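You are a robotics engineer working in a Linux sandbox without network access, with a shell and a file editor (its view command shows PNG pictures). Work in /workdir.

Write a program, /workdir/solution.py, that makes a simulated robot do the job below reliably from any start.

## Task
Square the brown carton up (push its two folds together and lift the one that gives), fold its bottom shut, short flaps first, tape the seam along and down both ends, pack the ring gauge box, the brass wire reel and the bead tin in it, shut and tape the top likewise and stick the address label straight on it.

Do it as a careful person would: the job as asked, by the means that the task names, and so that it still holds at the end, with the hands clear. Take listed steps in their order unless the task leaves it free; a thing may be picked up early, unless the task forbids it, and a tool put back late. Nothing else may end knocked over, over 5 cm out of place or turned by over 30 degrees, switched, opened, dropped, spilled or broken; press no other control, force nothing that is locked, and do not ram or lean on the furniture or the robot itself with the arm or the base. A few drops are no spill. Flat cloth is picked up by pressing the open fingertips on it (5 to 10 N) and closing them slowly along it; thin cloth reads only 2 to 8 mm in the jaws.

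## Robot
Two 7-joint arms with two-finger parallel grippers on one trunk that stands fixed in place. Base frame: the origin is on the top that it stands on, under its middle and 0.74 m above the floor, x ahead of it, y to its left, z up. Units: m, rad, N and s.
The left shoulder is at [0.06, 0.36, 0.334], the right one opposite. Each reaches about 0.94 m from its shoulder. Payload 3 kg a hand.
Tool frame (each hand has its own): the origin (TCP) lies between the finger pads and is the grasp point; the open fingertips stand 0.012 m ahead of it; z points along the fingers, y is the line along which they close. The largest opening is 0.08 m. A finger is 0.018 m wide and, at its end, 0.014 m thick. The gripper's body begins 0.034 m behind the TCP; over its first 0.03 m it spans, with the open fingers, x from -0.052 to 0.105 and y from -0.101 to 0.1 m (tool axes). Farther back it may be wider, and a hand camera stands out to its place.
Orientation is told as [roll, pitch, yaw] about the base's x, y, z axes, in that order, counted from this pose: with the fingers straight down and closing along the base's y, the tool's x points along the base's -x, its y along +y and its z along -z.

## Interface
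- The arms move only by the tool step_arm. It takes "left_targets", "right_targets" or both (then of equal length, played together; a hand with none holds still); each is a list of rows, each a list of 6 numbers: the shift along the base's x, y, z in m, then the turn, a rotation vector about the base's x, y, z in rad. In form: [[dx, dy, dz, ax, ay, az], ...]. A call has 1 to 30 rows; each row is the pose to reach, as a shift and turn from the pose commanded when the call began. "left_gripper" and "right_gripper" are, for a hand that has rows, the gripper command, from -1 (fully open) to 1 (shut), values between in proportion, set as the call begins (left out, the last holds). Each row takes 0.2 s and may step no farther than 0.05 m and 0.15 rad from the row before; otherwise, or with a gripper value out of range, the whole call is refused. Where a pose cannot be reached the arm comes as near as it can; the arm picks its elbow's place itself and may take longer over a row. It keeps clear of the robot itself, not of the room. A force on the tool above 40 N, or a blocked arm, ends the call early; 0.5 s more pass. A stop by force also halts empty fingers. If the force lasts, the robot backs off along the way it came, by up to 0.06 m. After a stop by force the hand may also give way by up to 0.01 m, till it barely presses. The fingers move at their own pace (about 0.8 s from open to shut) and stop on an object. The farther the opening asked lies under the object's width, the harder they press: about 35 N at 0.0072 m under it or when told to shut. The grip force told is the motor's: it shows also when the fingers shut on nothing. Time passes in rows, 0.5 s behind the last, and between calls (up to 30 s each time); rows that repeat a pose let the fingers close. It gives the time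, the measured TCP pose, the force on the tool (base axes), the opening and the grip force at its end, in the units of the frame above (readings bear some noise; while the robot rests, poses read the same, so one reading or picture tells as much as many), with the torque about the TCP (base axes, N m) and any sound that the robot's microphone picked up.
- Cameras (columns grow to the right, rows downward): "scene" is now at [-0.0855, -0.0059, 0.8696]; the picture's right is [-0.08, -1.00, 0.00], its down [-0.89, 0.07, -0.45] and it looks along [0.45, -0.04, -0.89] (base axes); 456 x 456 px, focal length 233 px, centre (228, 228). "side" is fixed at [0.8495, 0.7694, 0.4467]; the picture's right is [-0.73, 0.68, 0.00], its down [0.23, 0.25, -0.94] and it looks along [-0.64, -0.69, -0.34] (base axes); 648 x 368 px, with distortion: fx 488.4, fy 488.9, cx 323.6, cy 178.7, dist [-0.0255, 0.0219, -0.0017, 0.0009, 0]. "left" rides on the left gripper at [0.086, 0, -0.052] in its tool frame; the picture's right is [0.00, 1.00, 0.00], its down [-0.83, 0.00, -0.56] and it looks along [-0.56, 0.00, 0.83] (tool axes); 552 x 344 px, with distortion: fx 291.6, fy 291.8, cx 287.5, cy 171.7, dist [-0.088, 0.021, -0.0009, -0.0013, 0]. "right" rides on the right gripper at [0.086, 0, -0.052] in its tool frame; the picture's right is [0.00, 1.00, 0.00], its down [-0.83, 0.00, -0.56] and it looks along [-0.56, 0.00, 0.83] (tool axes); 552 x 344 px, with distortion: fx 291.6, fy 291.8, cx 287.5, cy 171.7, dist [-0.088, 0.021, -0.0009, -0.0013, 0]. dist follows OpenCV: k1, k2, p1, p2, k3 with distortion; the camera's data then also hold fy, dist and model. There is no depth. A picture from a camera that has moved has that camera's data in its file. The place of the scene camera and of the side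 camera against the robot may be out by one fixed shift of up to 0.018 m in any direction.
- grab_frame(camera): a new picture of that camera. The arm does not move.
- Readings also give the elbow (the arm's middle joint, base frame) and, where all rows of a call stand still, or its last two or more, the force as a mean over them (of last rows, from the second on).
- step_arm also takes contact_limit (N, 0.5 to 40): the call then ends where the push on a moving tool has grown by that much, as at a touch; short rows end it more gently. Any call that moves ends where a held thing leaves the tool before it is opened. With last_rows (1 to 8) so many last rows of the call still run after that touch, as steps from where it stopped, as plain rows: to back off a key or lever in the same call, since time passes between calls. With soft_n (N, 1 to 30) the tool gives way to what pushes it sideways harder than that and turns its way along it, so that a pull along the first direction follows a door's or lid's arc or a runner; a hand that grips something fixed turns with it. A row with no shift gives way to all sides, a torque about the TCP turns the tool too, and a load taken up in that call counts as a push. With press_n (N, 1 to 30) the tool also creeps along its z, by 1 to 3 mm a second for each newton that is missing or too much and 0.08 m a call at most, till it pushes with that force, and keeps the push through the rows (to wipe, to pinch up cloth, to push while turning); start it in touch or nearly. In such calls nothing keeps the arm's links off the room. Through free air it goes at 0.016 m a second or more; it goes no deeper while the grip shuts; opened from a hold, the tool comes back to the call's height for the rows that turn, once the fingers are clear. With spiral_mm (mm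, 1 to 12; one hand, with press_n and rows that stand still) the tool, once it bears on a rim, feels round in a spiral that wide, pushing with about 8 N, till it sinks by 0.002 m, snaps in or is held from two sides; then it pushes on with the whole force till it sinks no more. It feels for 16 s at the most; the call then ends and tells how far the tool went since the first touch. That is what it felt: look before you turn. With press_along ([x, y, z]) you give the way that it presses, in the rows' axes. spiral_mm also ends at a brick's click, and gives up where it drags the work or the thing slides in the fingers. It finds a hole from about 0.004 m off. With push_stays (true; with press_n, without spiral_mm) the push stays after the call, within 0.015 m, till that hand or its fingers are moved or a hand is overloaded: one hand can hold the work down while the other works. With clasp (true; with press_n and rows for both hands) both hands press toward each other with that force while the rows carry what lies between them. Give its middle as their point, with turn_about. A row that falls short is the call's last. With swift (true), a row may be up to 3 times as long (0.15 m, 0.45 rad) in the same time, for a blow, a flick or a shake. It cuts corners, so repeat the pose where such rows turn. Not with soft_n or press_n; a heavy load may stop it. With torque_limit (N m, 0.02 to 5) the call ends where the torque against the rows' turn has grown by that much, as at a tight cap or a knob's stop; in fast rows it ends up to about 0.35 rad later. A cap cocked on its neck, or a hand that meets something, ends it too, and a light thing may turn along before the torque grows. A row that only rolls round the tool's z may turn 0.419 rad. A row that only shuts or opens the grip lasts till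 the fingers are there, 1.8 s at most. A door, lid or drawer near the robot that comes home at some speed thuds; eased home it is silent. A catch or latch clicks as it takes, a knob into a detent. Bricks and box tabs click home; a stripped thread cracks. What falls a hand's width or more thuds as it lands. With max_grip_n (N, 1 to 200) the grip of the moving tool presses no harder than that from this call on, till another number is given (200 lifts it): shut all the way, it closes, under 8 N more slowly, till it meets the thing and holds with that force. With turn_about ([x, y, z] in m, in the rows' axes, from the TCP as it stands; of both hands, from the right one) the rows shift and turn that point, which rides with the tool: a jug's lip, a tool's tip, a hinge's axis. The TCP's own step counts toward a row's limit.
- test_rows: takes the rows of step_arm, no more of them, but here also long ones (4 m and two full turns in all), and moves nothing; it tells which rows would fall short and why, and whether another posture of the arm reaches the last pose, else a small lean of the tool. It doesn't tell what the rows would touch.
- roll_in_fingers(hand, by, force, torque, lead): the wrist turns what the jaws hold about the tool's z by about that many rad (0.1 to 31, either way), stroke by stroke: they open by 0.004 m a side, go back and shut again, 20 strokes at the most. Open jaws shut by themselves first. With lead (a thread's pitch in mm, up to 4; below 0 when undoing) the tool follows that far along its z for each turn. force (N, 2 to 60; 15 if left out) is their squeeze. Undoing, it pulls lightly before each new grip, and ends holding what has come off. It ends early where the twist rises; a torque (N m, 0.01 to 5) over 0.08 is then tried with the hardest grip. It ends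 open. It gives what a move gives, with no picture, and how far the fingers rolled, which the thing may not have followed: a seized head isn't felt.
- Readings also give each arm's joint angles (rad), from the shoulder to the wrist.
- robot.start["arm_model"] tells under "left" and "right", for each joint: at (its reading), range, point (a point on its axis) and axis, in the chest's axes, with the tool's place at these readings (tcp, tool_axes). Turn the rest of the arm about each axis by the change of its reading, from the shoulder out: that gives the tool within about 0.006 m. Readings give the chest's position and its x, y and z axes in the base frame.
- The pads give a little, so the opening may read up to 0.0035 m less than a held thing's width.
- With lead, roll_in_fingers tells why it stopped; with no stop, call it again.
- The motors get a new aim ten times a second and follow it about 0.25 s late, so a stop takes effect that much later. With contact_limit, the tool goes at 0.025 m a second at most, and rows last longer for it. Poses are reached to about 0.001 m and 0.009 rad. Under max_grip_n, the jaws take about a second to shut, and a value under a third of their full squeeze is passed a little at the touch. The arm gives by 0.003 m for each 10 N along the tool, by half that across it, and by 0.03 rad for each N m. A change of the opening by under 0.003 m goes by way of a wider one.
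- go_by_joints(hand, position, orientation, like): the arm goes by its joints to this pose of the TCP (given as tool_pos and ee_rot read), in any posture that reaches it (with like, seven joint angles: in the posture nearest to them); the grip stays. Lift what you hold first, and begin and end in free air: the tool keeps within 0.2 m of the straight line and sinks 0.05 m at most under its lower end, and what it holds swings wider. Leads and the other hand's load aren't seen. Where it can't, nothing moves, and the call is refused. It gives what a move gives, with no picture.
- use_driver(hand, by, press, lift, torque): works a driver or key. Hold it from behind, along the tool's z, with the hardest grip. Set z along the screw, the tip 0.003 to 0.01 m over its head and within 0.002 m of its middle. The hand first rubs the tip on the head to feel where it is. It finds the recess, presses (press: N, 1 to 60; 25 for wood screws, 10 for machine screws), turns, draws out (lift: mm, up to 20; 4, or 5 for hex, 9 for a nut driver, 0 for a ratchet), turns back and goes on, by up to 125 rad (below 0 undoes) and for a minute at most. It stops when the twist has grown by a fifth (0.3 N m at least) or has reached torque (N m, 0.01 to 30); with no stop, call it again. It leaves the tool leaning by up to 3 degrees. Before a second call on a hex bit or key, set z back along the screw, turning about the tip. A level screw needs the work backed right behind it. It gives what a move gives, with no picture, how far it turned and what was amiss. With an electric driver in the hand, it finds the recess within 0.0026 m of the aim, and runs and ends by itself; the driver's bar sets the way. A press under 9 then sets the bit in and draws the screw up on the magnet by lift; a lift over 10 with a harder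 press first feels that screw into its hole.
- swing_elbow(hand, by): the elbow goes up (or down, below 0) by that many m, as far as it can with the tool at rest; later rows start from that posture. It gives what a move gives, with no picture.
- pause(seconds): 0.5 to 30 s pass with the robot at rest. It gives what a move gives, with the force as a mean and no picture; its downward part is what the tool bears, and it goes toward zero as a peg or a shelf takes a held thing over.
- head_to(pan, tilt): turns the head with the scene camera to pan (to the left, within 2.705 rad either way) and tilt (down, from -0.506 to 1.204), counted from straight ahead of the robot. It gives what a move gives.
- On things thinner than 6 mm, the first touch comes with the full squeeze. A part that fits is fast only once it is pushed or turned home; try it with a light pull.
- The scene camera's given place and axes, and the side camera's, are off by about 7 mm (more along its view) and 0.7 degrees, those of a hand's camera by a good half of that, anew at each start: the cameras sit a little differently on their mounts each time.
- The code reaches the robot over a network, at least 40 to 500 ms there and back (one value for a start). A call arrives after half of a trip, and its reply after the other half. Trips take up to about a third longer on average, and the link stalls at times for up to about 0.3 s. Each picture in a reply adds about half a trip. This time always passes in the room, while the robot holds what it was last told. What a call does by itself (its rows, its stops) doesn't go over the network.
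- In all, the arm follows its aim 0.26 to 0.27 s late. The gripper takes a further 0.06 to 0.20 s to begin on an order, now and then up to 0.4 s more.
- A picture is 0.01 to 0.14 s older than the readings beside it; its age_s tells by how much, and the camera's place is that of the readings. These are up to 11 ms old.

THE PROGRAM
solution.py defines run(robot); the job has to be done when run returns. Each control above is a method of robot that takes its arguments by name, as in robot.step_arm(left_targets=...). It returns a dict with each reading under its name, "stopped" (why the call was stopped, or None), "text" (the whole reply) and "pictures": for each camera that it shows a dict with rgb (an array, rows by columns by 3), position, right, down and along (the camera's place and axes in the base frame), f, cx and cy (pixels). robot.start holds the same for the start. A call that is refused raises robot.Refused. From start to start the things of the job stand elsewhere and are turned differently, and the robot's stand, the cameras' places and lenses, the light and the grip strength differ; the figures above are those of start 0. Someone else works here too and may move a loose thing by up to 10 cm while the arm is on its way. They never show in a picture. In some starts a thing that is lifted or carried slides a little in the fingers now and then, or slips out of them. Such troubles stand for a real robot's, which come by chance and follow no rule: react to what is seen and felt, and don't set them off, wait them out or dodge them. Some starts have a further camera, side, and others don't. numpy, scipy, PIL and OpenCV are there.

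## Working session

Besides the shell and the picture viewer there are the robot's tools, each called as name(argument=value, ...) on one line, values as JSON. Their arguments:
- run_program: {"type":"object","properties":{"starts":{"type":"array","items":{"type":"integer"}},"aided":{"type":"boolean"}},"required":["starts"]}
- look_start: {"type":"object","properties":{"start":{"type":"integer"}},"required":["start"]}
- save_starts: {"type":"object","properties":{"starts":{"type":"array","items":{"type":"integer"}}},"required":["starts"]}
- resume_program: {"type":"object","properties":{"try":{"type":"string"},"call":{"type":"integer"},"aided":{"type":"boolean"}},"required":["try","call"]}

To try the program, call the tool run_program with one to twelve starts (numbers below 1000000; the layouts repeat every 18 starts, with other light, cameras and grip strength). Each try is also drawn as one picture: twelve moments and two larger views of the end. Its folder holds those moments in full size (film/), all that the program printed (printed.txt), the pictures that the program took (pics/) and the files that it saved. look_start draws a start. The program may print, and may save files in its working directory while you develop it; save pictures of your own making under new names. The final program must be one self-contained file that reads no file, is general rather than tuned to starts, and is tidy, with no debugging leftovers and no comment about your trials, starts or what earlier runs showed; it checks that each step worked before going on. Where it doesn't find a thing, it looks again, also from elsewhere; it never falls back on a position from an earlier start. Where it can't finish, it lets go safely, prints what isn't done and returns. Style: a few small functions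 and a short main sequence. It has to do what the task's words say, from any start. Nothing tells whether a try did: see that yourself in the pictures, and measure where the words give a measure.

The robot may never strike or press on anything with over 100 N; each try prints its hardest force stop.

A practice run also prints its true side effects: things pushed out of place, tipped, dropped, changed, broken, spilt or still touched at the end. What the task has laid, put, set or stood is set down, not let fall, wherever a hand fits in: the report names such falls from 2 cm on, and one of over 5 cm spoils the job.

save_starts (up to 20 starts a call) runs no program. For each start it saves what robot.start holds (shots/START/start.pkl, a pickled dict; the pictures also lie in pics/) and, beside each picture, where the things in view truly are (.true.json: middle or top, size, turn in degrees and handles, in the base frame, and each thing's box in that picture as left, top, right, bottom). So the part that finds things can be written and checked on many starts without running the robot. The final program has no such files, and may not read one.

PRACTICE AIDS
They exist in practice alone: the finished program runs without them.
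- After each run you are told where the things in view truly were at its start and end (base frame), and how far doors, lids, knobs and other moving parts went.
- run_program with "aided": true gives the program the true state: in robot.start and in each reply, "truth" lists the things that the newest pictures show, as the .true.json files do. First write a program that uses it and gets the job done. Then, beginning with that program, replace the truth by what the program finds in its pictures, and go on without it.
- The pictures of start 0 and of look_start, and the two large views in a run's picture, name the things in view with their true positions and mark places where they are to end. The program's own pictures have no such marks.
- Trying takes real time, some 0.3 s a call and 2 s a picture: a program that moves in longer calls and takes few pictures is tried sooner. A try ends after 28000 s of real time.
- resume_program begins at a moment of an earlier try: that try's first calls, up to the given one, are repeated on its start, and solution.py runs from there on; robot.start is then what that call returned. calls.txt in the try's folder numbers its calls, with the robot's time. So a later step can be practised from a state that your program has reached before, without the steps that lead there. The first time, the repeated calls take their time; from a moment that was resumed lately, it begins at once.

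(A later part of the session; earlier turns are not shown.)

```bash
cd /workdir; cat src/25_things.py src/27_room.py src/30_square.py
```

```text
BOARD = at(0.099, 0, 0.003) @ ry(60)


def finger_model():
    """The dark pads of the open fingers, in the camera's frame."""
    pad = [(0, 0.0375, 0.0066), (0.009, 0.0387, 0.0093), (0.009, 0.0492, 0.0095), (0.009, 0.0493, -0.0055),
           (-0.009, 0.0486, -0.0054), (-0.009, 0.0404, -0.0052)]
    pads = [[place(inv(CAMERA) @ at(x, side * y, z)) for x, y, z in pad + pad[:1]] for side in (1, -1)]
    return [edges(*[line[:-1] for line in pads], spacing=0.002), patch('dark', *pads, weight=0.3), patch('white', *pads, weight=-0.3)]


def edge_model():
    def line(x):
        return [(x, -0.4, 0), (x, 0.4, 0)]
    return [edges(line(0)), ('wood', 0.5, edges(line(-0.008), line(-0.03))[2]),
            ('wood', -1, edges(line(0.008), line(0.03))[2])]


def lying_model(shear, taped):
    back = WALL / 2 + CARD if taped else FLAP_TIP
    folds = [(y + up * WIDE * cos(shear), 1.5 * CARD + up * WIDE * sin(shear))
             for y, up in ((-LONG / 2, 0), (-LONG / 2, 1), (LONG / 2, 1), (LONG / 2, 0))][:3 + (shear > 50)]
    front, rear, *creases = [[(x, *fold) for fold in folds] for x in (FLAP_TIP, -back, WALL / 2, -WALL / 2)]
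    outline = front + rear[::-1] + front[:1]
    walls = [[front[k], front[k + 1], rear[k + 1], rear[k], front[k]] for k in range(len(folds) - 1)]
    inner = edges(*[line[1:3] for line in creases], *zip(front[1:-1], rear[1:-1]), weight=0.7)
    return [edges(outline), inner, patch('card', *walls, sizes=(0.3, 0.6, 0.8, 0.93))]


def standing_model(rim, front, back, short, taped):
    x, y = WIDE / 2 + CARD / 2, LONG / 2 + CARD / 2
    corners = edges(*[[(a * x, b * y, 0), (a * x, b * y, rim)] for a in (1, -1) for b in (1, -1)], weight=0.5)
    faces = [rectangle(FLAP, LONG - CARD, rz(turn) @ at(x, 0, rim) @ ry(-90 - angle) @ at(FLAP / 2))
             for turn, angle in ((0, front), (180, back))]
    if front == back == 90:
        top, strip = at(z=rim + 0.001), TAPE * taped
        seam = [[place(top @ at(a * strip / 2, b * LONG / 2)) for b in (1, -1)] for a in (1, -1)]
        beside = [rectangle(0.045, LONG, top @ at(side * 0.051)) for side in (1, -1)]
        return [edges(rectangle(WIDE + 0.002, LONG, top)), edges(*seam, weight=1), corners, patch('card', *beside, weight=0.7)]
    if short < 80:
        faces += [rectangle(FLAP, WIDE - CARD, rz(turn) @ at(y, 0, rim - CARD) @ ry(-90 - short) @ at(FLAP / 2)) for turn in (90, -90)]
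    return [edges(*[face[3:] for face in faces]), corners, patch('card', *faces[1:], sizes=(0.5, 0.9), weight=0.7)]


def gun_model():
    roll, handle = at(0.105, -0.0534, 0.027), rectangle(0.129, 0.021, at(0.229, -0.026, 0.014))
    return [edges(circle(0.054, roll), circle(0.037, roll), handle, spacing=0.008), patch('red', circle(0.037, roll), weight=0.5),
            patch('red', handle), patch('tape', circle(0.045, roll), sizes=(1,), weight=0.5)]


def tray_model():
    outline = rectangle(0.18, 0.18)
    return [edges(outline), patch('grey', outline, sizes=(0.75, 0.85)), patch('wood', outline, sizes=(1.2,), weight=0.3)]


def item_model(name):
    length, width, height = ITEMS[name]
    top = at(z=height / 2)
    if name == 'ring gauge box':
        outline = rectangle(length, width, top)
        return [edges(outline, spacing=0.005), patch('yellow', outline, weight=0.5), patch('grey', outline, weight=-0.7),
                patch('card', outline, weight=-0.5), patch('wood', outline, sizes=(1.25,), weight=-0.3)]
    outline = circle(width / 2, top)
    if name == 'bead tin':
        return [edges(outline), patch('teal', outline)]
    return [edges(outline, circle(0.0155, top)), patch('cream', outline, sizes=(0.45,), weight=0.5),
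            patch('dark', outline, sizes=(0.85,), weight=0.5)]


def leaflet_model():
    """The lower half of its sloping board, with the drawings there."""
    half, rim = [np.array(rectangle(0.16 + grown, 0.42 + grown, BOARD @ at(-0.08)))[[1, 0, 3, 2]] for grown in (0, -0.024)]
    drawings = [rectangle(0.05, 0.07, BOARD @ at(-x, y)) for x, y in ((0.05, -0.1), (0.06, 0.1), (0.135, -0.15), (0.135, -0.05))]
    return [edges(half), ('white', 1, edges(rim)[2]), patch('white', *drawings, weight=-1.2), patch('wood', *drawings, weight=-0.5)]


def label_model(in_feeder):
    outline = rectangle(0.114, 0.076, at(z=0.002))
    feeder = rectangle(0.108, 0.118, at(-0.03))[:4]
    label = [edges(outline, spacing=0.006), patch('white', outline, sizes=(0.5, 0.93))]
    return label + [edges(feeder, weight=1), patch('dark', feeder, sizes=(0.85,), weight=0.5)] * in_feeder


# Each thing's model, and the height of its frame above the table.
MODELS = {
    'flat carton': (lying_model(*FLAT), 0),
    'shut carton': (standing_model(UPRIGHT, 90, 90, 90, True), 0),
    'leaflet': (leaflet_model(), 0),
    'tape gun': (gun_model(), 0.029),
    'address label': (label_model(True), 0.075),
    'tray': (tray_model(), 0.012),
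    **{name: (item_model(name), 0.004 + ITEMS[name][2] / 2) for name in ITEMS},
}
FOUND = 0.4


def middle_of(name):
    return at(*np.vstack([part[2][:, :2] for part in MODELS[name][0]]).mean(axis=0))


def over(target, distance, hand):
    """A viewpoint above the target, leaned where the target lies near the robot."""
    if target[0] < -0.1:
        return viewpoint(target, distance, yaw=bearing(hand, at(*target)) - 30 * SIDE[hand])
    pitch = np.interp(target[0], [0, 0.2, 0.36, 0.55], [35, 10, 10, -20])
    return viewpoint(target, distance, pitch=pitch, roll=-10 * SIDE[hand] * (abs(target[1]) > 0.45))


def best_place(view, name):
    """Where in the whole view a thing is most likely, and how well it fits there."""
    model, height = MODELS[name]
    target = place(view.pose @ at(z=(height - view.pose[2, 3]) / view.pose[2, 2]))
    return fit([view], model, at(*target) @ inv(middle_of(name)), (0.25, 0.38, 0, 180, 0))


def search(rig, hand, name):
    """Looks for a thing from one place after another, keeping away from the other hand."""
    other = place(rig.pose('left' if hand == 'right' else 'right'))
    for x, y in ((0.45, 0.3), (0.25, 0.15), (0.1, 0.1), (0.15, 0.55), (-0.25, 0.55), (0.5, 0.6), (0.3, -0.1)):
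        lookout = over((x, y * SIDE[hand], 0), 0.45, hand)
        if np.linalg.norm((place(lookout) - other)[:2]) < 0.3:
            continue
        rig.go(hand, lookout)
        pose, score = best_place(rig.view(hand), name)
        if score > FOUND + 0.05:
            rig.things[name] = pose
            return pose
    raise Trouble(f'the {name} is not to be seen')


def glance(rig, view, name, reach=0.13):
    """Brings the known place of a thing up to date; False if the view does not show it near there."""
    model, middle = MODELS[name][0], middle_of(name)
    pose, score = fit([view], model, rig.things[name], (reach, reach, 0, 700 * reach, 0))
    turned, better = fit([view], model, pose @ middle @ rz(180) @ inv(middle), (0.04, 0.04, 0, 10, 0), 3000)
    if score > FOUND:
        rig.things[name] = turned if better > score else pose
    return score > FOUND


def find_items(rig, view):
    """Finds the things that are still to be packed, on the tray or near it."""
    for name in set(ITEMS) - rig.packed:
        rig.things[name] = at(*place(rig.things['tray'])[:2], MODELS[name][1])
        if not glance(rig, view, name, 0.18):
            del rig.things[name]


def look_at(rig, hand, name, distance):
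    """Looks at a thing from above; searches for it if it is not where it was."""
    for _ in range(2):
        if name in rig.things:
            rig.go(hand, over(place(rig.things[name] @ middle_of(name)), distance, hand), grip=OPEN)
            if glance(rig, rig.view(hand), name):
                return rig.things[name]
        search(rig, hand, name)
    return rig.things[name]


def stays(rig, hand, name):
    """Whether a thing is still where it was seen, now that the hand is near; brings its place up to date."""
    before = rig.things[name]
    after, score = fit([rig.view(hand)], MODELS[name][0], before, (0.05, 0.05, 0, 25, 0), 6000)
    if score > 0.2 and np.linalg.norm(place((after - before) @ middle_of(name))) < 0.012:
        rig.things[name] = after
    return rig.things[name] is after


def close_in(rig, hand, name, distance, way, opening):
    """Looks at a thing and goes the way toward it, again if it has been moved meanwhile; gives its place."""
    for _ in range(4):
        path = way(look_at(rig, hand, name, distance))
        rig.go(hand, *path, grip=opening, step=0.025)
        if stays(rig, hand, name):
            return rig.things[name]
        rig.go(hand, path[0])
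    raise Trouble(f'the {name} is not where it seemed to be')


def recognise(rig, views, stages, reach=0.12):
    """Which of these stages the carton is in, if any; brings its frame up to date."""
    fits = {stage: fit(views, (lying_model if isinstance(stage, Lying) else standing_model)(*stage), rig.box,
                       (reach, reach, 0, 300 * reach, 8), 6000) for stage in stages}
    stage = max(fits, key=lambda stage: fits[stage][1])
    box, score = fits[stage]
    if score > FOUND:
        rig.box = at(*place(box)) @ rz(heading(box @ rz(90)) - 90)
        return stage


def look_at_carton(rig, roll=32):
    """Looks at the carton from both its ends; gives which of the stages that it may have reached it is in."""
    for distance, pitch in ((0.36, 20), (0.4, 8), (0.42, 30)):
        middle = place(rig.box) + 0.125 * Z
        pitch, askew = rig.either(pitch, -pitch), 24 * sin(heading(rig.box) - rig.either(0, 180))
        rig.follow({hand: [viewpoint(middle, distance, roll=2 - roll * side, pitch=pitch - askew * side)] for hand, side in SIDE.items()}, grip=OPEN)
        rig.views = {hand: rig.view(hand) for hand in SIDE}
        stage = recognise(rig, list(rig.views.values()), rig.stages)
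        if stage:
            rig.stages = [stage]
            return stage
    raise Trouble('the carton is not as it should be')


def survey(rig):
    """Sets the hand cameras right by the fingers in their pictures, and finds the things and the table's edge."""
    rig.follow({hand: [viewpoint((0.22, 0.27 * side, 0), 0.5, pitch=15)] for hand, side in SIDE.items()}, grip=OPEN)
    for hand in SIDE:
        view = rig.view(hand)
        fingers, _ = fit([view], finger_model(), view.pose, (0.01, 0.012, 0.018, 1.2, 0), 3000)
        rig.correction[hand] = rig.correction[hand] @ inv(fingers) @ view.pose
    views = [rig.view(hand) for hand in SIDE]
    for name in ('flat carton', 'tape gun', 'address label', 'tray'):
        pose, score = max((best_place(view, name) for view in views), key=lambda found: found[1])
        if score > FOUND:
            rig.things[name] = pose
    rig.views = views


# ---------------------------------------------------------------- making room

def fingertips(points, turns, pitches=(0,)):
    return [at(x, y, z + 0.011) @ rz(turn) @ tool(pitch=pitch) for (x, y, z), turn, pitch in product(points, turns, pitches)]


# The poses, in a thing's frame, by which a hand may slide it, best first, and the opening of the fingers.
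HANDLES = {
    'flat carton': (fingertips(product((0, 0.04, -0.04), (0.03, -0.04), [0.012]), [90]), OPEN),
    'shut carton': (fingertips([(0, 0, UPRIGHT)], range(0, 360, 90)), OPEN),
    'tape gun': (fingertips([(0.105, -0.0534, 0.031)], range(0, 360, 15), [30]), 0.035),
    'tray': (fingertips(product(*[(0, 0.005, -0.005, 0.015, -0.015, 0.035, -0.035)] * 2, [-0.007]), range(0, 360, 90), (8, -8)), 0.055),
    'leaflet': ([BOARD @ at(-0.18, -0.195, -0.001) @ rx(90) @ DOWN], 0.04),
}


def feeder(rig):
    """The label and its feeder as obstacles."""
    label = rig.things.get('address label')
    return [] if label is None else [(label @ at(x, 0, -0.04), (length, width, 0.085), 0) for x, length, width in ((0, 0.114, 0.076), (-0.026, 0.115, 0.118))]


def best_handle(rig, hand, name, goal):
    handles, opening = HANDLES[name]
    items = [(rig.things[item], ITEMS[item], 0) for item in ITEMS if item in rig.things]
    fixed = FIXED_PARTS + feeder(rig)

    def merit(handle):
        start, end = rig.things[name] @ handle, goal @ handle
        room = min(*[clearance(backed(pose, way), opening, fixed) for pose in (start, end) for way in (0, 0.025, 0.05)], 0.025)
        return room + 2 * min(ease(hand, start), ease(hand, end)) + 3 * sum(min(clearance(start, opening, [item]), 0.007) for item in items)
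    return max(handles, key=merit)


def slide(rig, hand, name, goal, route=()):
    """Slides a thing over the table, pressing on it or, if it is the leaflet, pinching it."""
    rig.park(*SIDE)
    for _ in range(5):
        looker = 'left' if rig.things.get(name, goal)[1, 3] > 0 else 'right'
        thing = look_at(rig, looker, name, 0.4)
        rig.homes.setdefault(name, (hand, thing))
        if name == 'tray':
            find_items(rig, rig.view(looker))
        rig.park(looker)
        if name in ('tray', 'shut carton'):
            goal = goal @ rz(90 * round((heading(thing) - heading(goal)) / 90))
        distance, angle = apart(thing, goal)
        if distance < 0.012 and angle < 4:
            return thing
        handle = best_handle(rig, hand, name, goal)
        start, end = thing @ handle, goal @ handle
        rig.go(hand, eased(hand, backed(start, 0.05), 0, 0.13), backed(start, 0.06), backed(start, 0.025), grip=HANDLES[name][1])
        if name == 'leaflet':
            rig.go(hand, start, step=0.005)
            require(rig.grip(hand, 0) > 0.0003, 'the leaflet is not in the fingers')
            rig.go(hand, end, step=0.015, swing=3)
            rig.grip(hand, 0.03)
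        else:
            rig.go(hand, raised(start, 0.007), step=0.005)
            rig.go(hand, raised(start, -0.015), step=0.002, contact_limit=4)
            start, end = [raised(pose, rig.pose(hand)[2, 3] - start[2, 3]) for pose in (start, end)]
            # A thing under the fingertips turns only while it slides, so a short way takes a detour.
            halfway = eased(hand, wound((unwound(hand, start) + unwound(hand, end)) / 2), np.clip(0.0025 * angle - distance / 2, 0, 0.04) * (name != 'tray'), 0)
            way = [raised(pose @ handle, start[2, 3] - (pose @ handle)[2, 3]) for pose in route if apart(pose, goal)[0] < distance]
            rig.go(hand, *[None] * 6, *way or [halfway], end, step=0.012, swing=3, press_n=16, press_along=[0, 0, -1])
        rig.go(hand, backed(end, 0.05), eased(hand, backed(end, 0.05), 0, 0.13))
        rig.park(hand)
        rig.things[name] = goal
    raise Trouble(f'the {name} does not slide to its place')


def settle(rig, edge):
    """Chooses where the carton is to stand and to lie, and gives where things that are in the way there are to go."""
    if edge is None:
        rig.left, rig.right = 'right', 'left'
        rig.spot, rig.last_place = at(0.516, -0.088) @ rz(206), at(0.28, -0.22) @ rz(200)
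        rig.bed = rig.rest = at(0.51, -0.14) @ rz(185)
        label = rig.things['address label'] if 'address label' in rig.things else look_at(rig, 'left', 'address label', 0.4)
        return {'leaflet': at(0.63, -0.77) @ rz(177), 'tape gun': at(0.34, -0.56, 0.029) @ rz(230),
                'tray': label @ at(0.142, -0.073, -0.063) @ rz(-3)}
    if heading(edge) > 20:
        rig.spot, rig.bed, rig.rest = at(0.243, 0.115) @ rz(-9), at(0.345, -0.03) @ rz(-5), at(0.275, 0.11) @ rz(-10)
        rig.route, rig.last_place = [at(0.2, 0.17) @ rz(43), at(0.29, 0.08) @ rz(25)], at(0.17, 0.15) @ rz(30)
        return {'tray': at(0.37, -0.28, 0.012) @ rz(15)}
    rig.spot = at(min(0.288, edge[0, 3] - 0.089), 0.135) @ rz(-12)
    rig.bed = rig.rest = at(min(0.278, edge[0, 3] - 0.054), 0.135) @ rz(-12)
    return {}


def make_room(rig):
    """The hand on the gun's side will tape; if it is the right one, the carton's front has to face the robot."""
    gun = rig.things['tape gun'] if 'tape gun' in rig.things else look_at(rig, 'left', 'tape gun', 0.4)
    edge, score = fit(rig.views, edge_model(), at(0.38), (0.2, 0, 0, 50, 0), 3000)
    require(gun[1, 3] < 0 or score > 0.3, "the table's edge is not to be seen")
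    for name, goal in settle(rig, edge if gun[1, 3] > 0 else None).items():
        slide(rig, 'right', name, goal)


def put_back(rig):
    """Slides what was moved to make room back to its place, and first the carton out of its way."""
    if rig.last_place is not None:
        rig.things.setdefault('shut carton', rig.box)
        slide(rig, rig.right, 'shut carton', rig.last_place)
    for name, (hand, home) in list(rig.homes.items()):
        if 'carton' not in name:
            slide(rig, hand, name, home)


# ---------------------------------------------------------------- squaring up
# The carton's frame lies on the table under the middle of its walls, with y along its long walls.
# While it lies, x points to the flaps by which it will be stood up.

NOTCH = 0.05


def against_left_fold(rig, shear):
    across = LONG / 2 + WIDE * cos(shear) + CARD * sin(shear) + 0.014
    return rig.box @ tool(0, across, max(0.018, WIDE * sin(shear) + 0.011 - shear / 8000), pitch=rig.either(27, 7), yaw=rig.either(0, 180))


def astride_left_fold(rig, shear):
    """One finger pushes the fold, the other keeps the wall above from tipping up."""
    lean = np.interp(shear, [90, 135], [18, 2])
    depth = NOTCH * sin(lean)
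    across = LONG / 2 + WIDE * cos(shear) + CARD * sin(shear) - depth * min(sin(lean), cos(shear) / sin(shear))
    height = 2 * CARD + WIDE * sin(shear) - depth - np.interp(shear, [70, 88, 115, 135], [0, 0.006, 0.004, 0])
    return rig.box @ tool(0, across, height, roll=-lean, pitch=rig.either(25, 7)) @ at(0.009, -NOTCH / 2, -0.012) @ rz(rig.either(0, 180))


def against_right_fold(rig, shear):
    """Shut fingers as a stop; as the wall comes up, the hand draws back and its body takes over."""
    across = min(-CARD * sin(shear), 0.056 * cos(shear) / sin(shear) - 0.046) - LONG / 2
    return rig.box @ tool(0, across - 0.009, 0.0143, yaw=90)


def come_down(rig, left, right, opening):
    """Sets the hands down just outside these poses at the two folds."""
    left, right = shifted(rig.box, left, y=0.012), shifted(rig.box, right, y=-0.012)
    rig.move([raised(left, 0.12)], [raised(right, 0.15)], grip={rig.left: opening, rig.right: 0})
    rig.posture(rig.left, raised(left, 0.12), 'left fold')
    rig.posture(rig.right, raised(right, 0.15), 'right fold')
    rig.move([raised(left, 0.015)], [raised(right, 0.015)])
    rig.move([raised(left, 0.006)], [raised(right, 0.006)], step=0.004, contact_limit=8)
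    rig.move([left], [right], step=0.001, contact_limit=6)
    require(apart(rig.pose(rig.right), right)[0] < 0.006, 'the fingers do not come down beside the folds')


def follow_folds(rig, at_left_fold, shears):
    rig.move([at_left_fold(rig, shear) for shear in shears], [against_right_fold(rig, shear) for shear in shears])


def give_way(rig):
    """Pushes the folds of the flat carton together and lifts the left one, which then gives."""
    left, right = against_left_fold(rig, FLAT.shear), against_right_fold(rig, FLAT.shear)
    come_down(rig, left, right, 0)
    rig.move([None] * 12, [None], clasp=True, press_n=20)
    rig.box = rig.box @ at(y=place(inv(rig.box) @ (rig.pose(rig.left) + rig.pose(rig.right) - left - right))[1] / 2)
    for shears, force in ((range(2, 15, 2), 20), (range(14, 27, 2), 10)):
        path = [against_left_fold(rig, shear) for shear in shears]
        offset = at(*(place(rig.aim(rig.left)) - place(path[0]))[:2])
        rig.move([offset @ pose for pose in path], [None], clasp=True, press_n=force)
    follow_folds(rig, against_left_fold, [*range(29, 72, 3), *[72] * 12, *range(67, 21, -5)])
    rig.move(*[[shifted(rig.box, rig.pose(hand), 0, 0.01 * side, 0.1)] for hand, side in ((rig.left, 1), (rig.right, -1))])


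def push_open(rig, first):
    """Opens the walls well past square, so that they spring back to square."""
    come_down(rig, astride_left_fold(rig, first), against_right_fold(rig, first), NOTCH)
    follow_folds(rig, astride_left_fold, range(first, 96, 3))
    rig.go(rig.right, rig.box @ tool(0.03, -0.185, 0.07, yaw=90), rig.box @ tool(0.16, -0.25, 0.22, yaw=60))
    rig.go(rig.left, *[astride_left_fold(rig, shear) for shear in range(98, 138, 3)], None)
    rig.call('pause', seconds=15)
    rig.go(rig.left, *[raised(astride_left_fold(rig, shear), np.interp(shear, [100, 131], [0.008, 0.002])) for shear in range(131, 86, -3)])
    rig.go(rig.left, raised(rig.pose(rig.left), 0.06))
    rig.park(*SIDE)


def square_up(rig):
    shear = FLAT.shear if rig.stages == [FLAT] else look_at_carton(rig).shear
    rig.stages = [Lying(shear) for shear in (FLAT.shear, 15, 30, 45, 60, 70, 80, SQUARE.shear)]
    if shear < 30:
        rig.box = slide(rig, rig.right, 'flat carton', rig.bed, rig.route)
        give_way(rig)
    if shear < SQUARE.shear:
        push_open(rig, max(shear, 28) - 7)
    require(look_at_carton(rig) == SQUARE, 'the walls do not stand square')


def stand_up(rig):
    """Takes the lying carton by its upper long flap and stands it on its other end."""
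    stage = look_at_carton(rig)
    if isinstance(stage, Standing):
        return
    rim = UPRIGHT if stage.taped else UPSIDE_DOWN
    grip, ready = [at(x, -0.05, z) @ rz(-10) @ tool(pitch=pitch, yaw=90)
                   for x, z, pitch in ((FLAP_TIP - 0.006, WIDE + 1.5 * CARD, 90), (FLAP_TIP + 0.04, WIDE + 0.07, rig.either(90, 45)))]
    start, end = rig.box @ grip, rig.spot @ at(WIDE / 2 + CARD, 0, rim - WALL / 2) @ ry(-90) @ grip
    rig.park(*SIDE)
    rig.go(rig.right, rig.box @ ready, grip=0.03)
    rig.posture(rig.right, rig.box @ ready, 'upper flap')
    rig.go(rig.right, backed(start, 0.04), start, step=0.015)
    require(rig.grip(rig.right, 0) > 0.0003, 'the upper flap is not in the fingers')
    rig.stages.append(Standing(rim, 0, 0, 0))
    path = [wound(unwound(rig.right, start) * (1 - part) + unwound(rig.right, end) * part) for part in np.linspace(0, 1, 10)]
    for pose, turned in zip(path, range(0, 91, 10)):
        pose[2, 3] = 0.025 + end[2, 3] * sin(turned) + start[2, 3] * cos(turned)
    rig.go(rig.right, *path, raised(end, 0.008), step=0.025, swing=5)
    rig.go(rig.right, raised(end, -0.004), step=0.002, contact_limit=3)
    rig.grip(rig.right, 0.03)
    rig.go(rig.right, backed(rig.pose(rig.right), 0.06))
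    rig.park(*SIDE)
    rig.box = rig.spot
    require(isinstance(look_at_carton(rig), Standing), 'the carton does not stand')
```

```bash
cd /workdir; cat src/40_shut.py src/50_turn.py
```

```text
# ---------------------------------------------------------------- shutting and taping
# The frame of the standing carton lies on the table under its middle, with x forward and y along the seam.

ROLLER = 0.012
ON_GUN = tool(0.182, -0.0255, 0, pitch=25)
ON_ROLLER = at(0, -0.0067) @ ON_GUN
GUN_UPRIGHT = ry(-90) @ rx(180)
GUN_CARRIED = {'left': tool(0.55, 0.5, 0.22, pitch=25, yaw=-20), 'right': tool(0.55, -0.42, 0.36, roll=15, yaw=-60)}
GUN_TURNED = {'left': tool(0.5, 0.45, 0.33, pitch=25, yaw=-170), 'right': tool(0.6, -0.38, 0.38, roll=42, pitch=-56, yaw=36)}


def shifted(box, pose, x=0.0, y=0.0, z=0.0):
    """The pose, shifted along the carton's axes."""
    return at(*box[:3, :3] @ (x, y, z)) @ pose


def on_flap(outward, hinge, angle, lever, turn, opening=0.0):
    """The fingertips against the outside of a flap that is folded in by that angle."""
    along, normal = Z * cos(angle) - outward * sin(angle), outward * cos(angle) + Z * sin(angle)
    return touching(hinge + lever * along + CARD * normal, normal, turn, opening)


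def fold_short_flaps(rig, box, rim):
    """Bends both short flaps in at once, past level, since they spring back."""
    def finger(side, angle):
        turn = tool(roll=-38 * side, pitch=rig.either(23, np.interp(angle, [0, 125], [8, 21])))
        return on_flap(side * Y, np.array([-0.017, side * LONG / 2, rim - CARD]), angle, 0.035, turn)

    def move(steps):
        rig.follow({hand: [box @ at(x, side * y, z) @ finger(side, angle) for angle, x, y, z in steps] for hand, side in SIDE.items()}, grip=0)

    box, ahead = box @ rz(rig.either(0, 180)), rig.either(0.08, -0.02)
    move([(0, ahead, 0.04, 0.06), (0, 0.75 * ahead, 0.03, 0), (0, 0, 0.012, 0)])
    move([(angle, 0, 0, 0) for angle in (*range(0, 126, 5), *[125] * 8, *range(115, 54, -15))] + [(55, ahead / 4, 0.02, 0.06), (55, ahead, 0.03, 0.09)])


def fold_long_flaps(rig, box, flaps):
    """Folds the front flap and the back flap down; the right hand stays on the seam."""
    def front(angle):
        pitch = np.interp(angle, *rig.either(([-70, 0], [70, 32]), ([-70, 20], [15, 32])))
        lever = np.interp(angle, [0, 45], [0.058, 0.052]) + 0.009 * np.clip(6 * cos(angle + pitch), -1, 1)
        return box @ on_flap(X, np.array([WIDE / 2, 0.055, rim]), angle, lever, tool(pitch=pitch, yaw=180), 0.05)

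    def back(angle):
        crosswise = tool(roll=10, pitch=np.interp(angle, [25, 86], [12, 0]), yaw=90)
        return pushed @ on_flap(-X, np.array([-WIDE / 2, -0.082, rim]), angle, 0.06, crosswise, 0.016)

    rim, first = flaps.rim, min(flaps.front, 15) - 14
    pushed = box @ at(-0.004 * (rim == UPSIDE_DOWN))
    hold, aside = box @ tool(-0.036, 0, rim + 0.006, pitch=-6), box @ tool(-0.035, -0.07, rim + 0.1, pitch=-6)
    outside = shifted(box, front(first), rig.either(0.06, 0.015))
    ready = raised(rig.either(outside, front(-14)), 0.08)
    down, up = ([raised(hold, 0.03), hold], [raised(hold, 0.03), aside]) if first < 0 else ([aside], [aside])
    rig.move([box @ tool(rig.either(0.24, 0.1), 0.25, rim + 0.2, pitch=25, yaw=rig.either(0, 180)), ready],
             [None, raised(hold, 0.1)], grip={rig.left: 0.05, rig.right: OPEN})
    rig.posture(rig.left, ready, 'front flap')
    rig.posture(rig.right, raised(hold, 0.1), 'short flaps')
    rig.move([raised(outside, 0.08), outside, front(first)], [None, *down], step=0.012)
    rig.go(rig.left, *[front(angle) for angle in np.arange(68, first, -4)[::-1]])
    rig.go(rig.right, *up, step=0.025)
    rig.go(rig.left, *[front(angle) for angle in range(72, 89, 4)])
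    rig.go(rig.right, raised(back(-22), 0.05), grip=0.016)
    rig.posture(rig.right, raised(back(-22), 0.05), 'back flap')
    rig.press(rig.left, 22)
    seam = pushed @ touching((0, -0.082, rim + CARD + 0.002), Z, tool(roll=10, yaw=90))
    rig.go(rig.right, *[back(angle) for angle in range(-22, 87, 4)], seam, step=0.01)
    rig.press(rig.right, 20)
    rig.go(rig.left, shifted(box, rig.pose(rig.left), 0.03, 0.03, 0.08), box @ viewpoint(Z * rim, 0.3, roll=-38, pitch=rig.either(14, -6), yaw=-80), grip=OPEN)
    stages = [flaps] if flaps.taped else [Standing(rim, *angles, 90) for angles in ((90, 90), (90, 47), (47, 90))]
    flaps = recognise(rig, [rig.view(rig.left)], stages, 0.03)
    require(flaps and flaps.front == flaps.back, 'the long flaps are not held down')


def take_gun(rig):
    rig.park(rig.left)
    grip = close_in(rig, rig.left, 'tape gun', 0.38, lambda gun: [eased(rig.left, gun @ ON_GUN, 0.08, 0.12), backed(gun @ ON_GUN, 0.06)], OPEN) @ ON_GUN
    rig.go(rig.left, grip, step=0.015)
    require(0.012 < rig.grip(rig.left, 0) < 0.03, 'the tape gun is not in the fingers')
    rig.held[rig.left] = 'tape gun'
    rig.taken.setdefault('tape gun', grip)
    rig.go(rig.left, eased(rig.left, grip, 0.01, 0.02), eased(rig.left, grip, 0.05, 0.1), GUN_CARRIED[rig.left])


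def fetch_gun(rig):
    take_gun(rig)
    rig.posture(rig.left, GUN_CARRIED[rig.left], 'gun out')
    rig.go(rig.left, GUN_TURNED[rig.left])
    rig.posture(rig.left, GUN_TURNED[rig.left], 'taping')


def put_down(rig, hand):
    """Sets the held thing down where the hand took it."""
    grip = rig.taken[rig.held[hand]]
    rig.go(hand, eased(hand, grip, 0.05, 0.1), eased(hand, grip, 0.01, 0.03), raised(grip, 0.015))
    rig.go(hand, raised(grip, -0.008), step=0.002, contact_limit=4)
    rig.grip(hand, min(rig.opening(hand) + 0.025, OPEN))
    del rig.held[hand]
    rig.go(hand, backed(grip, 0.05), eased(hand, grip, 0.08, 0.16))


def return_gun(rig):
    if rig.left not in rig.held:
        take_gun(rig)
    else:
        with suppress(OutOfReach):
            rig.go(rig.left, GUN_TURNED[rig.left], GUN_CARRIED[rig.left])
        rig.posture(rig.left, GUN_CARRIED[rig.left], 'gun back')
    put_down(rig, rig.left)
    rig.things['tape gun'] = rig.taken['tape gun'] @ inv(ON_GUN)


def tape_seam(rig, box, rim):
    """Rolls the gun up the left end, along the seam and down the right end, and cuts the tape there."""
    top = rim + 0.002
    level = top + ROLLER

    def gun(y, z, lean):
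        return box @ at(0, y, z) @ rx(lean) @ GUN_UPRIGHT @ ON_ROLLER

    def roller():
        return place(inv(box) @ rig.aim(rig.left) @ inv(ON_ROLLER))[1:]

    def roll(points, toward, force=8, **options):
        along = box[:3, :3] @ toward
        rig.go(rig.left, *[gun(*point) for point in points], step=0.005, swing=2.5, press_n=force, press_along=along.tolist(), **options)
        return roller()

    def line(start, end):
        return np.linspace(start, end, 12)

    rig.go(rig.left, gun(0.2, top + 0.02, -10), gun(0.175, top - 0.04, -42), gun(0.145, top - 0.058, -48))
    require(not rig.go(rig.left, gun(0.1, top - 0.058, -48), step=0.002, contact_limit=3), 'the roller does not meet the carton')
    y, z = roller()
    near, far = y - ROLLER + 0.002, y - ROLLER - LONG - 2 * CARD
    roll([(y, z, -48)] * 12 + [(y, top - 0.002, -48)], -Y, 9)
    rig.go(rig.left, *[gun(near + 0.013 * cos(a), top + 0.015 * sin(a), min(a / 6 - 48, -36)) for a in range(10, 111, 20)], step=0.004)
    y, z = roll([(near - 0.005, level + 0.002, -36)] * 6, -Z)
    roll(line((y, z, -36), (0.045, z, -15)), -Z, push_stays=True)
    hold_back_flap(rig, box, top)
    y, z = roller()
    y, z = roll(line((y, z, -15), (-0.03, z, 20)), -Z)
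    roll(line((y, z, 20), (far + 0.003, z, 62)), -Z)
    rig.go(rig.left, *[gun(far - 0.015 * sin(a), top + 0.013 * cos(a), 61 + a / 10) for a in range(10, 111, 20)], step=0.004)
    y, z = roller()
    y, z = roll([(y, z, 73)] * 15 + [(y, top - 0.064, 73)], Y, 9)
    roll([*line((y, z, 73), (y, z, 45)), *line((y, z, 45), (y - 0.016, z, 25))], Y, 6)
    rig.go(rig.left, gun(-0.16, z, 25), step=0.01)
    aside, above = rig.either((0.12, 0.05), (0.04, 0.09))
    lifted, away = [shifted(box, gun(y, top + above, lean), aside) for y, lean in ((-0.1, 10), (0.2, 0))]
    rig.go(rig.left, gun(-0.17, top + 0.05, 25), lifted)
    rig.posture(rig.left, lifted, 'gun lifted')
    rig.go(rig.left, away)
    rig.go(rig.right, raised(rig.pose(rig.right), 0.04), box @ tool(0.05, -0.04, rim + 0.12), box @ tool(0.2, -0.25, rim + 0.15))


def hold_back_flap(rig, box, top):
    """Takes the right hand off the seam, out of the gun's way, and holds the carton down by its back flap."""
    hold = box @ touching((-0.066, -0.032, top + 0.005), Z, tool(pitch=rig.either(-26, -32)))
    rig.go(rig.right, shifted(box, rig.pose(rig.right), 0, -0.02, 0.04), box @ tool(-0.02, -0.1, top + 0.06), grip=OPEN)
    rig.posture(rig.right, box @ tool(-0.02, -0.1, top + 0.06), 'beside the gun')
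    rig.go(rig.right, box @ tool(-0.06, -0.07, top + 0.055, pitch=-14), raised(hold, 0.025), hold)
    rig.press(rig.right, 20)


def tape_shows(view, box, rim, side):
    """Whether the view shows tape, redder than the card beside it, down that end and along that half of the seam."""
    def redness(across, stretch):
        return np.median(view.tones(box, [(x, side * y, z) for x in across for y, z in np.linspace(*stretch, 5)])[:, :2].sum(axis=1))
    down = [[(LONG / 2 + CARD, rim - depth), (LONG / 2 + CARD, rim - depth - 0.012)] for depth in (0.012, 0.024, 0.036)]
    along = [[(y, rim), (y + 0.02, rim)] for y in (0, 0.02, 0.04, 0.06, 0.08)]
    return all(redness((-0.01, 0, 0.01), stretch) - redness((-0.05, -0.04, 0.04, 0.05), stretch) > 0.13 for stretch in down + along)


def shut_and_tape(rig):
    flaps = look_at_carton(rig)
    rim = flaps.rim
    if flaps.front <= 0:
        rig.stages.append(flaps._replace(short=62))
        fold_short_flaps(rig, rig.box, rim)
        flaps = look_at_carton(rig)
        require(flaps.short > 0, 'the short flaps are not folded in')
    rig.stages += [Standing(rim, 47, 0, 85), Standing(rim, 47, 47, 85)]
    fold_long_flaps(rig, rig.box, flaps)
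    require(attempt(rig, fetch_gun, [rig.left]), 'the tape gun is not in the hand')
    rig.stages = [Standing(rim, 47, 47, 85), Standing(rim, 90, 90, 90, True)]
    tape_seam(rig, rig.box, rim)
    if not attempt(rig, return_gun, [rig.left]):
        print('the tape gun is not back in its place')
    rig.park(*SIDE)
    require(look_at_carton(rig, roll=rig.either(40, 48)).taped and all(tape_shows(rig.views[hand], rig.box, rim, side)
                                                      for hand, side in ((rig.left, 1), (rig.right, -1))),
            'the tape does not cover the seam and both ends')


# ---------------------------------------------------------------- turning over

def lay_down(rig):
    """Clasps the upside-down carton by its ends and lays it on its back wall."""
    def hands(frame, half_span):
        return [frame @ at(0.058, side * half_span, 0.138) @ ry(rig.either(110, 50)) @ tool(roll=-rig.either(20, 25) * side, yaw=-90 * side)
                for side in (1, -1)]

    def move(frames, half_span, **options):
        return rig.move(*zip(*[hands(frame, half_span) for frame in frames]), **options)

    def turned(angle, x, z):
        return rig.rest @ at(x, 0, z) @ ry(-angle) @ at(z=WALL / 2 - UPSIDE_DOWN)

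    if isinstance(look_at_carton(rig), Lying):
        return
    box, lying, ahead = rig.box, turned(90, 0, WIDE / 2 + CARD), rig.either(0.12, 0)
    rig.park(*SIDE)
    move([box @ at(*rig.either((0.12, 0, 0.14), (-0.05, 0, 0.12)))], 0.17, grip=0.034)
    for hand, pose, purpose in zip((rig.left, rig.right), hands(box @ at(0.8 * ahead, 0, 0.04), 0.15), ('left end', 'right end')):
        rig.posture(hand, pose, purpose)
    move([box @ at(ahead / 2), box], 0.135, step=0.02)
    move([box], 0.126)
    rig.stages.append(SQUARE._replace(taped=True))
    rig.move([None] * 8, [None], clasp=True, press_n=10)
    half_span = np.linalg.norm(place(rig.aim(rig.left)) - place(rig.aim(rig.right))) / 2
    turning = [turned(angle, ahead / 4, 0.15) for angle in (10, 30, 50, 70, 90)]
    move([raised(box, 0.02), *turning, raised(lying, 0.009)], half_span, clasp=True, press_n=10, step=0.02, swing=5)
    move([raised(lying, 0.001)], half_span, step=0.002)
    move([lying], 0.14)
    move([turned(90, 0.08, 0.19)], 0.16)
    rig.park(*SIDE)
    rig.box = rig.rest
    require(isinstance(look_at_carton(rig), Lying), 'the carton does not lie on its side')


def splay_front_flap(rig):
    """Holds the carton by its back flap and bends the front flap far out, so that a hand fits in."""
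    def inside(angle):
        pitch = np.interp(angle, [-120, -60, 0], [35, 10, 5])
        along, normal = Z * cos(angle) - X * sin(angle), -X * cos(angle) - Z * sin(angle)
        return box @ touching(np.array([WIDE / 2, 0.045, UPRIGHT]) + 0.058 * along, normal, tool(pitch=pitch, yaw=180), 0.04)

    if look_at_carton(rig).front < 0:
        return
    box = rig.box
    grip = box @ tool(-WIDE / 2 - CARD / 2, -0.05, UPRIGHT + FLAP - 0.006, roll=10, yaw=90)
    rig.park(*SIDE)
    rig.go(rig.right, backed(grip, 0.08), grip=0.03)
    rig.go(rig.right, grip, step=0.015)
    require(rig.grip(rig.right, 0) > 0.0003, 'the back flap is not in the fingers')
    rig.press(rig.right, 15)
    rig.stages.append(Standing(UPRIGHT, SPLAY, 0, 0))
    rig.go(rig.left, shifted(box, inside(10), rig.either(0.08, 0), 0.08, 0.12), raised(inside(10), 0.05), grip=0.04)
    rig.posture(rig.left, raised(inside(10), 0.05), 'splaying')
    rig.go(rig.left, *[inside(angle) for angle in range(10, -129, -6)], step=0.012)
    rig.call('pause', seconds=8)
    rig.go(rig.left, *[inside(angle) for angle in range(-120, -49, 10)], shifted(box, inside(-50), 0.04, 0.04, 0.1))
    rig.grip(rig.right, 0.03)
    rig.go(rig.right, backed(grip, 0.06))
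    rig.park(*SIDE)
    require(look_at_carton(rig).front < 0, 'the front flap does not stay out')
```

```bash
cd /workdir; cat src/60_pack.py src/70_label.py src/90_main.py; cat dev/mk.py dev/off.py
```

```text
# ---------------------------------------------------------------- packing
# The hand fits only into the carton's middle, so the box goes on the floor there and the round things on the box.

PLACES = {'ring gauge box': (0.033, 0.047, 19), 'brass wire reel': (0.0455, 0.057, 20), 'bead tin': (-0.0075, 0.059, 7)}


def grip_on(rig, name):
    """The best way to take a thing: clear of its neighbours, within reach, and leaned as it will be set down."""
    item, (length, width, height) = rig.things[name], ITEMS[name]
    obstacles = FIXED_PARTS + feeder(rig) + [(rig.things[other], ITEMS[other], 0) for other in ITEMS if other != name and other in rig.things]
    obstacles.append((rig.box, (WIDE + 0.01, LONG + 0.01, 0.37), 0))
    turns = range(0, 360, 15) if length == width else [heading(item), heading(item) + 180]
    grips = [(at(*place(item)[:2], 0.004 + height) @ rz(turn) @ tool((width - length) * 0.3, pitch=pitch), pitch)
             for turn in turns for pitch in range(-4, 39, 6)]

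    def merit(choice):
        pose, pitch = choice
        room = min(clearance(way, width + 0.016, obstacles) for way in (pose, backed(pose, 0.05)))
        return min(room, 0.012) + ease('right', pose) - abs(pitch - PLACES[name][2]) / 5e3
    return max(grips, key=merit)[0]


def see_items(rig):
    tray = rig.things['tray'] if 'tray' in rig.things else search(rig, 'right', 'tray')
    rig.go('right', over(place(tray), 0.4, 'right'), grip=OPEN)
    rig.posture('right', rig.pose('right'), 'picking')
    find_items(rig, rig.view('right'))


def pick(rig, name):
    width = ITEMS[name][1]
    for _ in range(5):
        see_items(rig)
        if name not in rig.things:
            look_at(rig, 'right', name, 0.35)
        grip = grip_on(rig, name)
        if clearance(grip, width, feeder(rig)) < 0.008 and 'tray' not in rig.homes:
            label = rig.things['address label']
            slide(rig, 'left', 'tray', shifted(label, rig.things['tray'], 0.18 - place(inv(label) @ grip)[0]))
            continue
        rig.go('right', eased('right', backed(grip, 0.08), 0.04, 0.12), backed(grip, 0.08))
        if not stays(rig, 'right', name):
            continue
        grip = grip_on(rig, name)
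        rig.go('right', backed(grip, 0.04), grip=width + 0.016)
        if rig.go('right', grip, step=0.004, contact_limit=5) and abs(rig.grip('right', 0) - width) < 0.006:
            rig.held['right'], rig.taken[name] = name, grip
            rig.go('right', backed(grip, 0.04), eased('right', backed(grip, 0.04), 0.05, 0.17))
            return
        rig.grip('right', width + 0.02)
        rig.go('right', backed(rig.pose('right'), 0.08))
    raise Trouble(f'the {name} is not in the fingers')


def in_carton(rig, name, height):
    """The right hand at that height over a thing's place in the carton; it just fits between the carton's ends."""
    x, _, pitch = PLACES[name]
    return rig.box @ at(x, -0.003, height) @ rx(-3) @ rz(180) @ tool(pitch=pitch)


def stow(rig, name):
    height = PLACES[name][1]
    rig.go('right', in_carton(rig, name, 0.24), in_carton(rig, name, 0.17))
    require(rig.go('right', in_carton(rig, name, height + 0.02), step=0.005, contact_limit=6), 'the hand does not go into the carton')
    rig.go('right', in_carton(rig, name, height), step=0.002, contact_limit=3)
    rig.grip('right', ITEMS[name][1] + 0.014)
    del rig.held['right']
    rig.go('right', in_carton(rig, name, 0.17), step=0.02)


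def is_packed(rig, name):
    rig.go('right', in_carton(rig, name, 0.24))
    return fit([rig.view('right')], MODELS[name][0], rig.box @ at(z=0.035), (0.06, 0.09, 0.016, 180, 0), 8000)[1] > FOUND


def pack(rig):
    look_at_carton(rig)
    rig.park('left')
    for name in ITEMS:
        if name not in rig.packed and not (name in rig.taken and is_packed(rig, name)):
            pick(rig, name)
            stow(rig, name)
            require(is_packed(rig, name), f'the {name} is not in the carton')
        rig.things.pop(name, None)
        rig.packed.add(name)
    rig.park(*SIDE)


# ---------------------------------------------------------------- the label
# Its frame lies in its middle, with x toward the end that stands out of the feeder.

def on_label(rig, label, x, z):
    """The right hand, pinching the label's end."""
    return label @ tool(x, 0, z, pitch=50, yaw=90) @ ry(rig.either(45, -10))


def take_label(rig):
    rig.park('left')
    label = close_in(rig, 'right', 'address label', 0.3, lambda seen: [on_label(rig, seen, rig.either(0.15, 0.06), 0.11), on_label(rig, seen, rig.either(0.09, 0.072), 0.014)], 0.04)
    rig.go('right', on_label(rig, label, 0.049, 0.014), step=0.008)
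    rig.grip('right', 0)
    rig.go('right', on_label(rig, label, 0.055, 0.03), on_label(rig, label, 0.075, 0.06), step=0.004)
    rig.go('right', on_label(rig, label, rig.either(0.12, 0.04), 0.14), step=0.02)


def stick_label(rig):
    """Lays the label on the front flap with the right hand and presses it on with the left, from its free end."""
    def finger(x, z):
        return goal @ touching((x, 0, z), Z, tool(pitch=-18, roll=-29 * side))

    side = SIDE[rig.left]
    goal = rig.box @ at(0.033, -0.02 * side, UPRIGHT) @ rz(-90 * side)
    aside = shifted(rig.box, finger(-0.045, 0.08), 0.03, 0.16 * side, 0.1)
    take_label(rig)
    rig.go('right', on_label(rig, goal, 0.05, 0.16), on_label(rig, goal, 0.016, 0.1), step=0.02, swing=5)
    rig.go('left', aside, grip=0)
    hanging = goal @ at(0.016, 0, 0.1) @ ry(-51) @ at(-0.055)
    require(fit([rig.view('left')], label_model(False), hanging, (0.02, 0.02, 0.02, 15, 0), 4000)[1] > FOUND, 'the label is not in the fingers')
    rig.go('right', on_label(rig, goal, 0.016, 0.087), on_label(rig, goal, 0.032, 0.065), on_label(rig, goal, 0.042, 0.045), step=0.004)
    rig.go('left', shifted(rig.box, finger(-0.08, 0.06), 0.05), finger(-0.05, 0.025), finger(-0.045, 0.008), finger(-0.045, 0.003))
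    rig.press('left', 10)
    rig.grip('right', 0.01)
    rig.go('right', on_label(rig, goal, 0.075, 0.04), step=0.003)
    rig.go('right', viewpoint(place(goal), 0.33, roll=47, pitch=rig.either(20, 0), yaw=heading(goal) + 90))
    for x in (-0.025, -0.005, 0.015, 0.032, 0.048):
        rig.go('left', raised(rig.pose('left'), 0.012), finger(x, 0.012), finger(x, 0.003))
        rig.press('left', 10)
    rig.go('left', aside)
    label, score = fit([rig.view('right')], label_model(False), goal, (0.04, 0.04, 0, 25, 0), 4000)
    rig.park(*SIDE)
    if score < FOUND or apart(label, goal)[1] > 6:
        print('the label does not lie straight on the carton')


# ---------------------------------------------------------------- the job

def let_go(rig, hands):
    """Sets down what the hands hold, draws them back and parks them."""
    for hand in hands:
        if hand not in rig.held:
            rig.go(hand, backed(rig.pose(hand), 0.003), *[None] * 4, grip=min(rig.opening(hand) + 0.016, OPEN))
        clear = backed(rig.pose(hand), 0.05)
        with suppress(Trouble):
            rig.go(hand, clear, raised(clear, max(0.3 - clear[2, 3], 0.03)), step=0.015)
    for hand in hands:
        if rig.held.get(hand) == 'tape gun':
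            return_gun(rig)
        elif hand in rig.held:
            put_down(rig, hand)
        rig.park(hand)


def attempt(rig, step, hands=('right', 'left')):
    """Does a step; after a trouble the hands let go and the step starts again with a new look."""
    for _ in range(4):
        try:
            step(rig)
            return True
        except (Trouble, rig.robot.Refused) as trouble:
            print(f'{step.__name__}: {trouble}')
        for order in (hands, hands[::-1], hands):
            try:
                let_go(rig, order)
                break
            except (Trouble, rig.robot.Refused) as trouble:
                print(f'letting go: {trouble}')
    return False


STEPS = [survey, make_room, square_up, stand_up, shut_and_tape, lay_down, stand_up, splay_front_flap, pack, shut_and_tape, stick_label, put_back]


def run(robot):
    rig = Rig(robot)
    for done, step in enumerate(STEPS):
        if not attempt(rig, step):
            print('not done:', ', '.join(step.__name__.replace('_', ' ') for step in STEPS[done:]))
            return
    print('the carton is packed, taped and labelled')
"""mk.py [first last memrun memphase] -> solution.py with dev hook ; mk.py final -> plain"""
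import sys,glob,pickle
a=sys.argv[1:]; src=''.join(open(f).read() for f in sorted(glob.glob('/workdir/src/*.py')))
if a[:1]!=['final']:
    until=max([int(x[1:]) for x in a if x[0]=='@'],default=0); a=[x for x in a if x[0]!='@']
    fake=tuple(x for x in a if x.startswith('see_')); a=[None if x=='-' else x for x in a if x not in fake]+[None]*4; mem=None
    if a[2]:
        d=glob.glob(f'/workdir/runs/{a[2]}*')[0]; mem=f'{d}/mem_{a[3] or a[0]}.pkl'; print('resume',d.split('/')[-1],until or pickle.load(open(mem,'rb'))['n'])
    src+=f"\nimport sys; sys.path.insert(0,'/workdir/dev'); import aid\nrun=aid.wrap(globals(),{a[0]!r},{a[1]!r},{mem!r},{fake!r},{until})\n"
open('/workdir/solution.py','w').write(src); compile(src,'s','exec')
"""offline helpers on stored runs"""
import glob,pickle,re,numpy as np,cv2,os
np.set_printoptions(precision=4,suppress=True,linewidth=200)
G={}; exec(compile(''.join(open(f).read() for f in sorted(glob.glob('/workdir/src/*.py'))),'src','exec'),G)
globals().update({k:v for k,v in G.items() if k[0]!='_'})
def mem(d,ph): return pickle.load(open(f'{d}/mem_{ph}.pkl','rb'))['vars']
def pics(d,ph,cam): return sorted(glob.glob(f'{d}/p*_{ph}_{cam}.pkl'))
def load(f):
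    r=pickle.load(open(f,'rb')); d=os.path.dirname(f); h=f[:-4].split('_')[-1]; v=View(r['pic'],pickle.load(open(sorted(glob.glob(d+'/mem_*.pkl'),key=os.path.getmtime)[-1],'rb'))['vars']['correction'][h])
    v.rgb=cv2.undistort(r['pic']['rgb'],v.lens,np.array(r['pic']['dist'])); v.T={t['name']:t for t in r['truth'] or []}; v.state=r['state']; return v
def draw(v,pose,model,scale=2):
    im=cv2.resize(v.rgb,None,fx=scale,fy=scale)
    for n,w,p in model:
        u,vv=v.pixels(pose[None],p[:,:3])
        for a,b in zip(u[0],vv[0]): cv2.circle(im,(int(a*scale),int(b*scale)),1,(255,0,0) if n=='edges' else (0,0,255),-1)
    return im
def sheet(ims,cols):
    ims=ims+[0*ims[0]]*(-len(ims)%cols); cv2.imwrite('/tmp/m.png',np.vstack([np.hstack(ims[i:i+cols]) for i in range(0,len(ims),cols)])[...,::-1])
```

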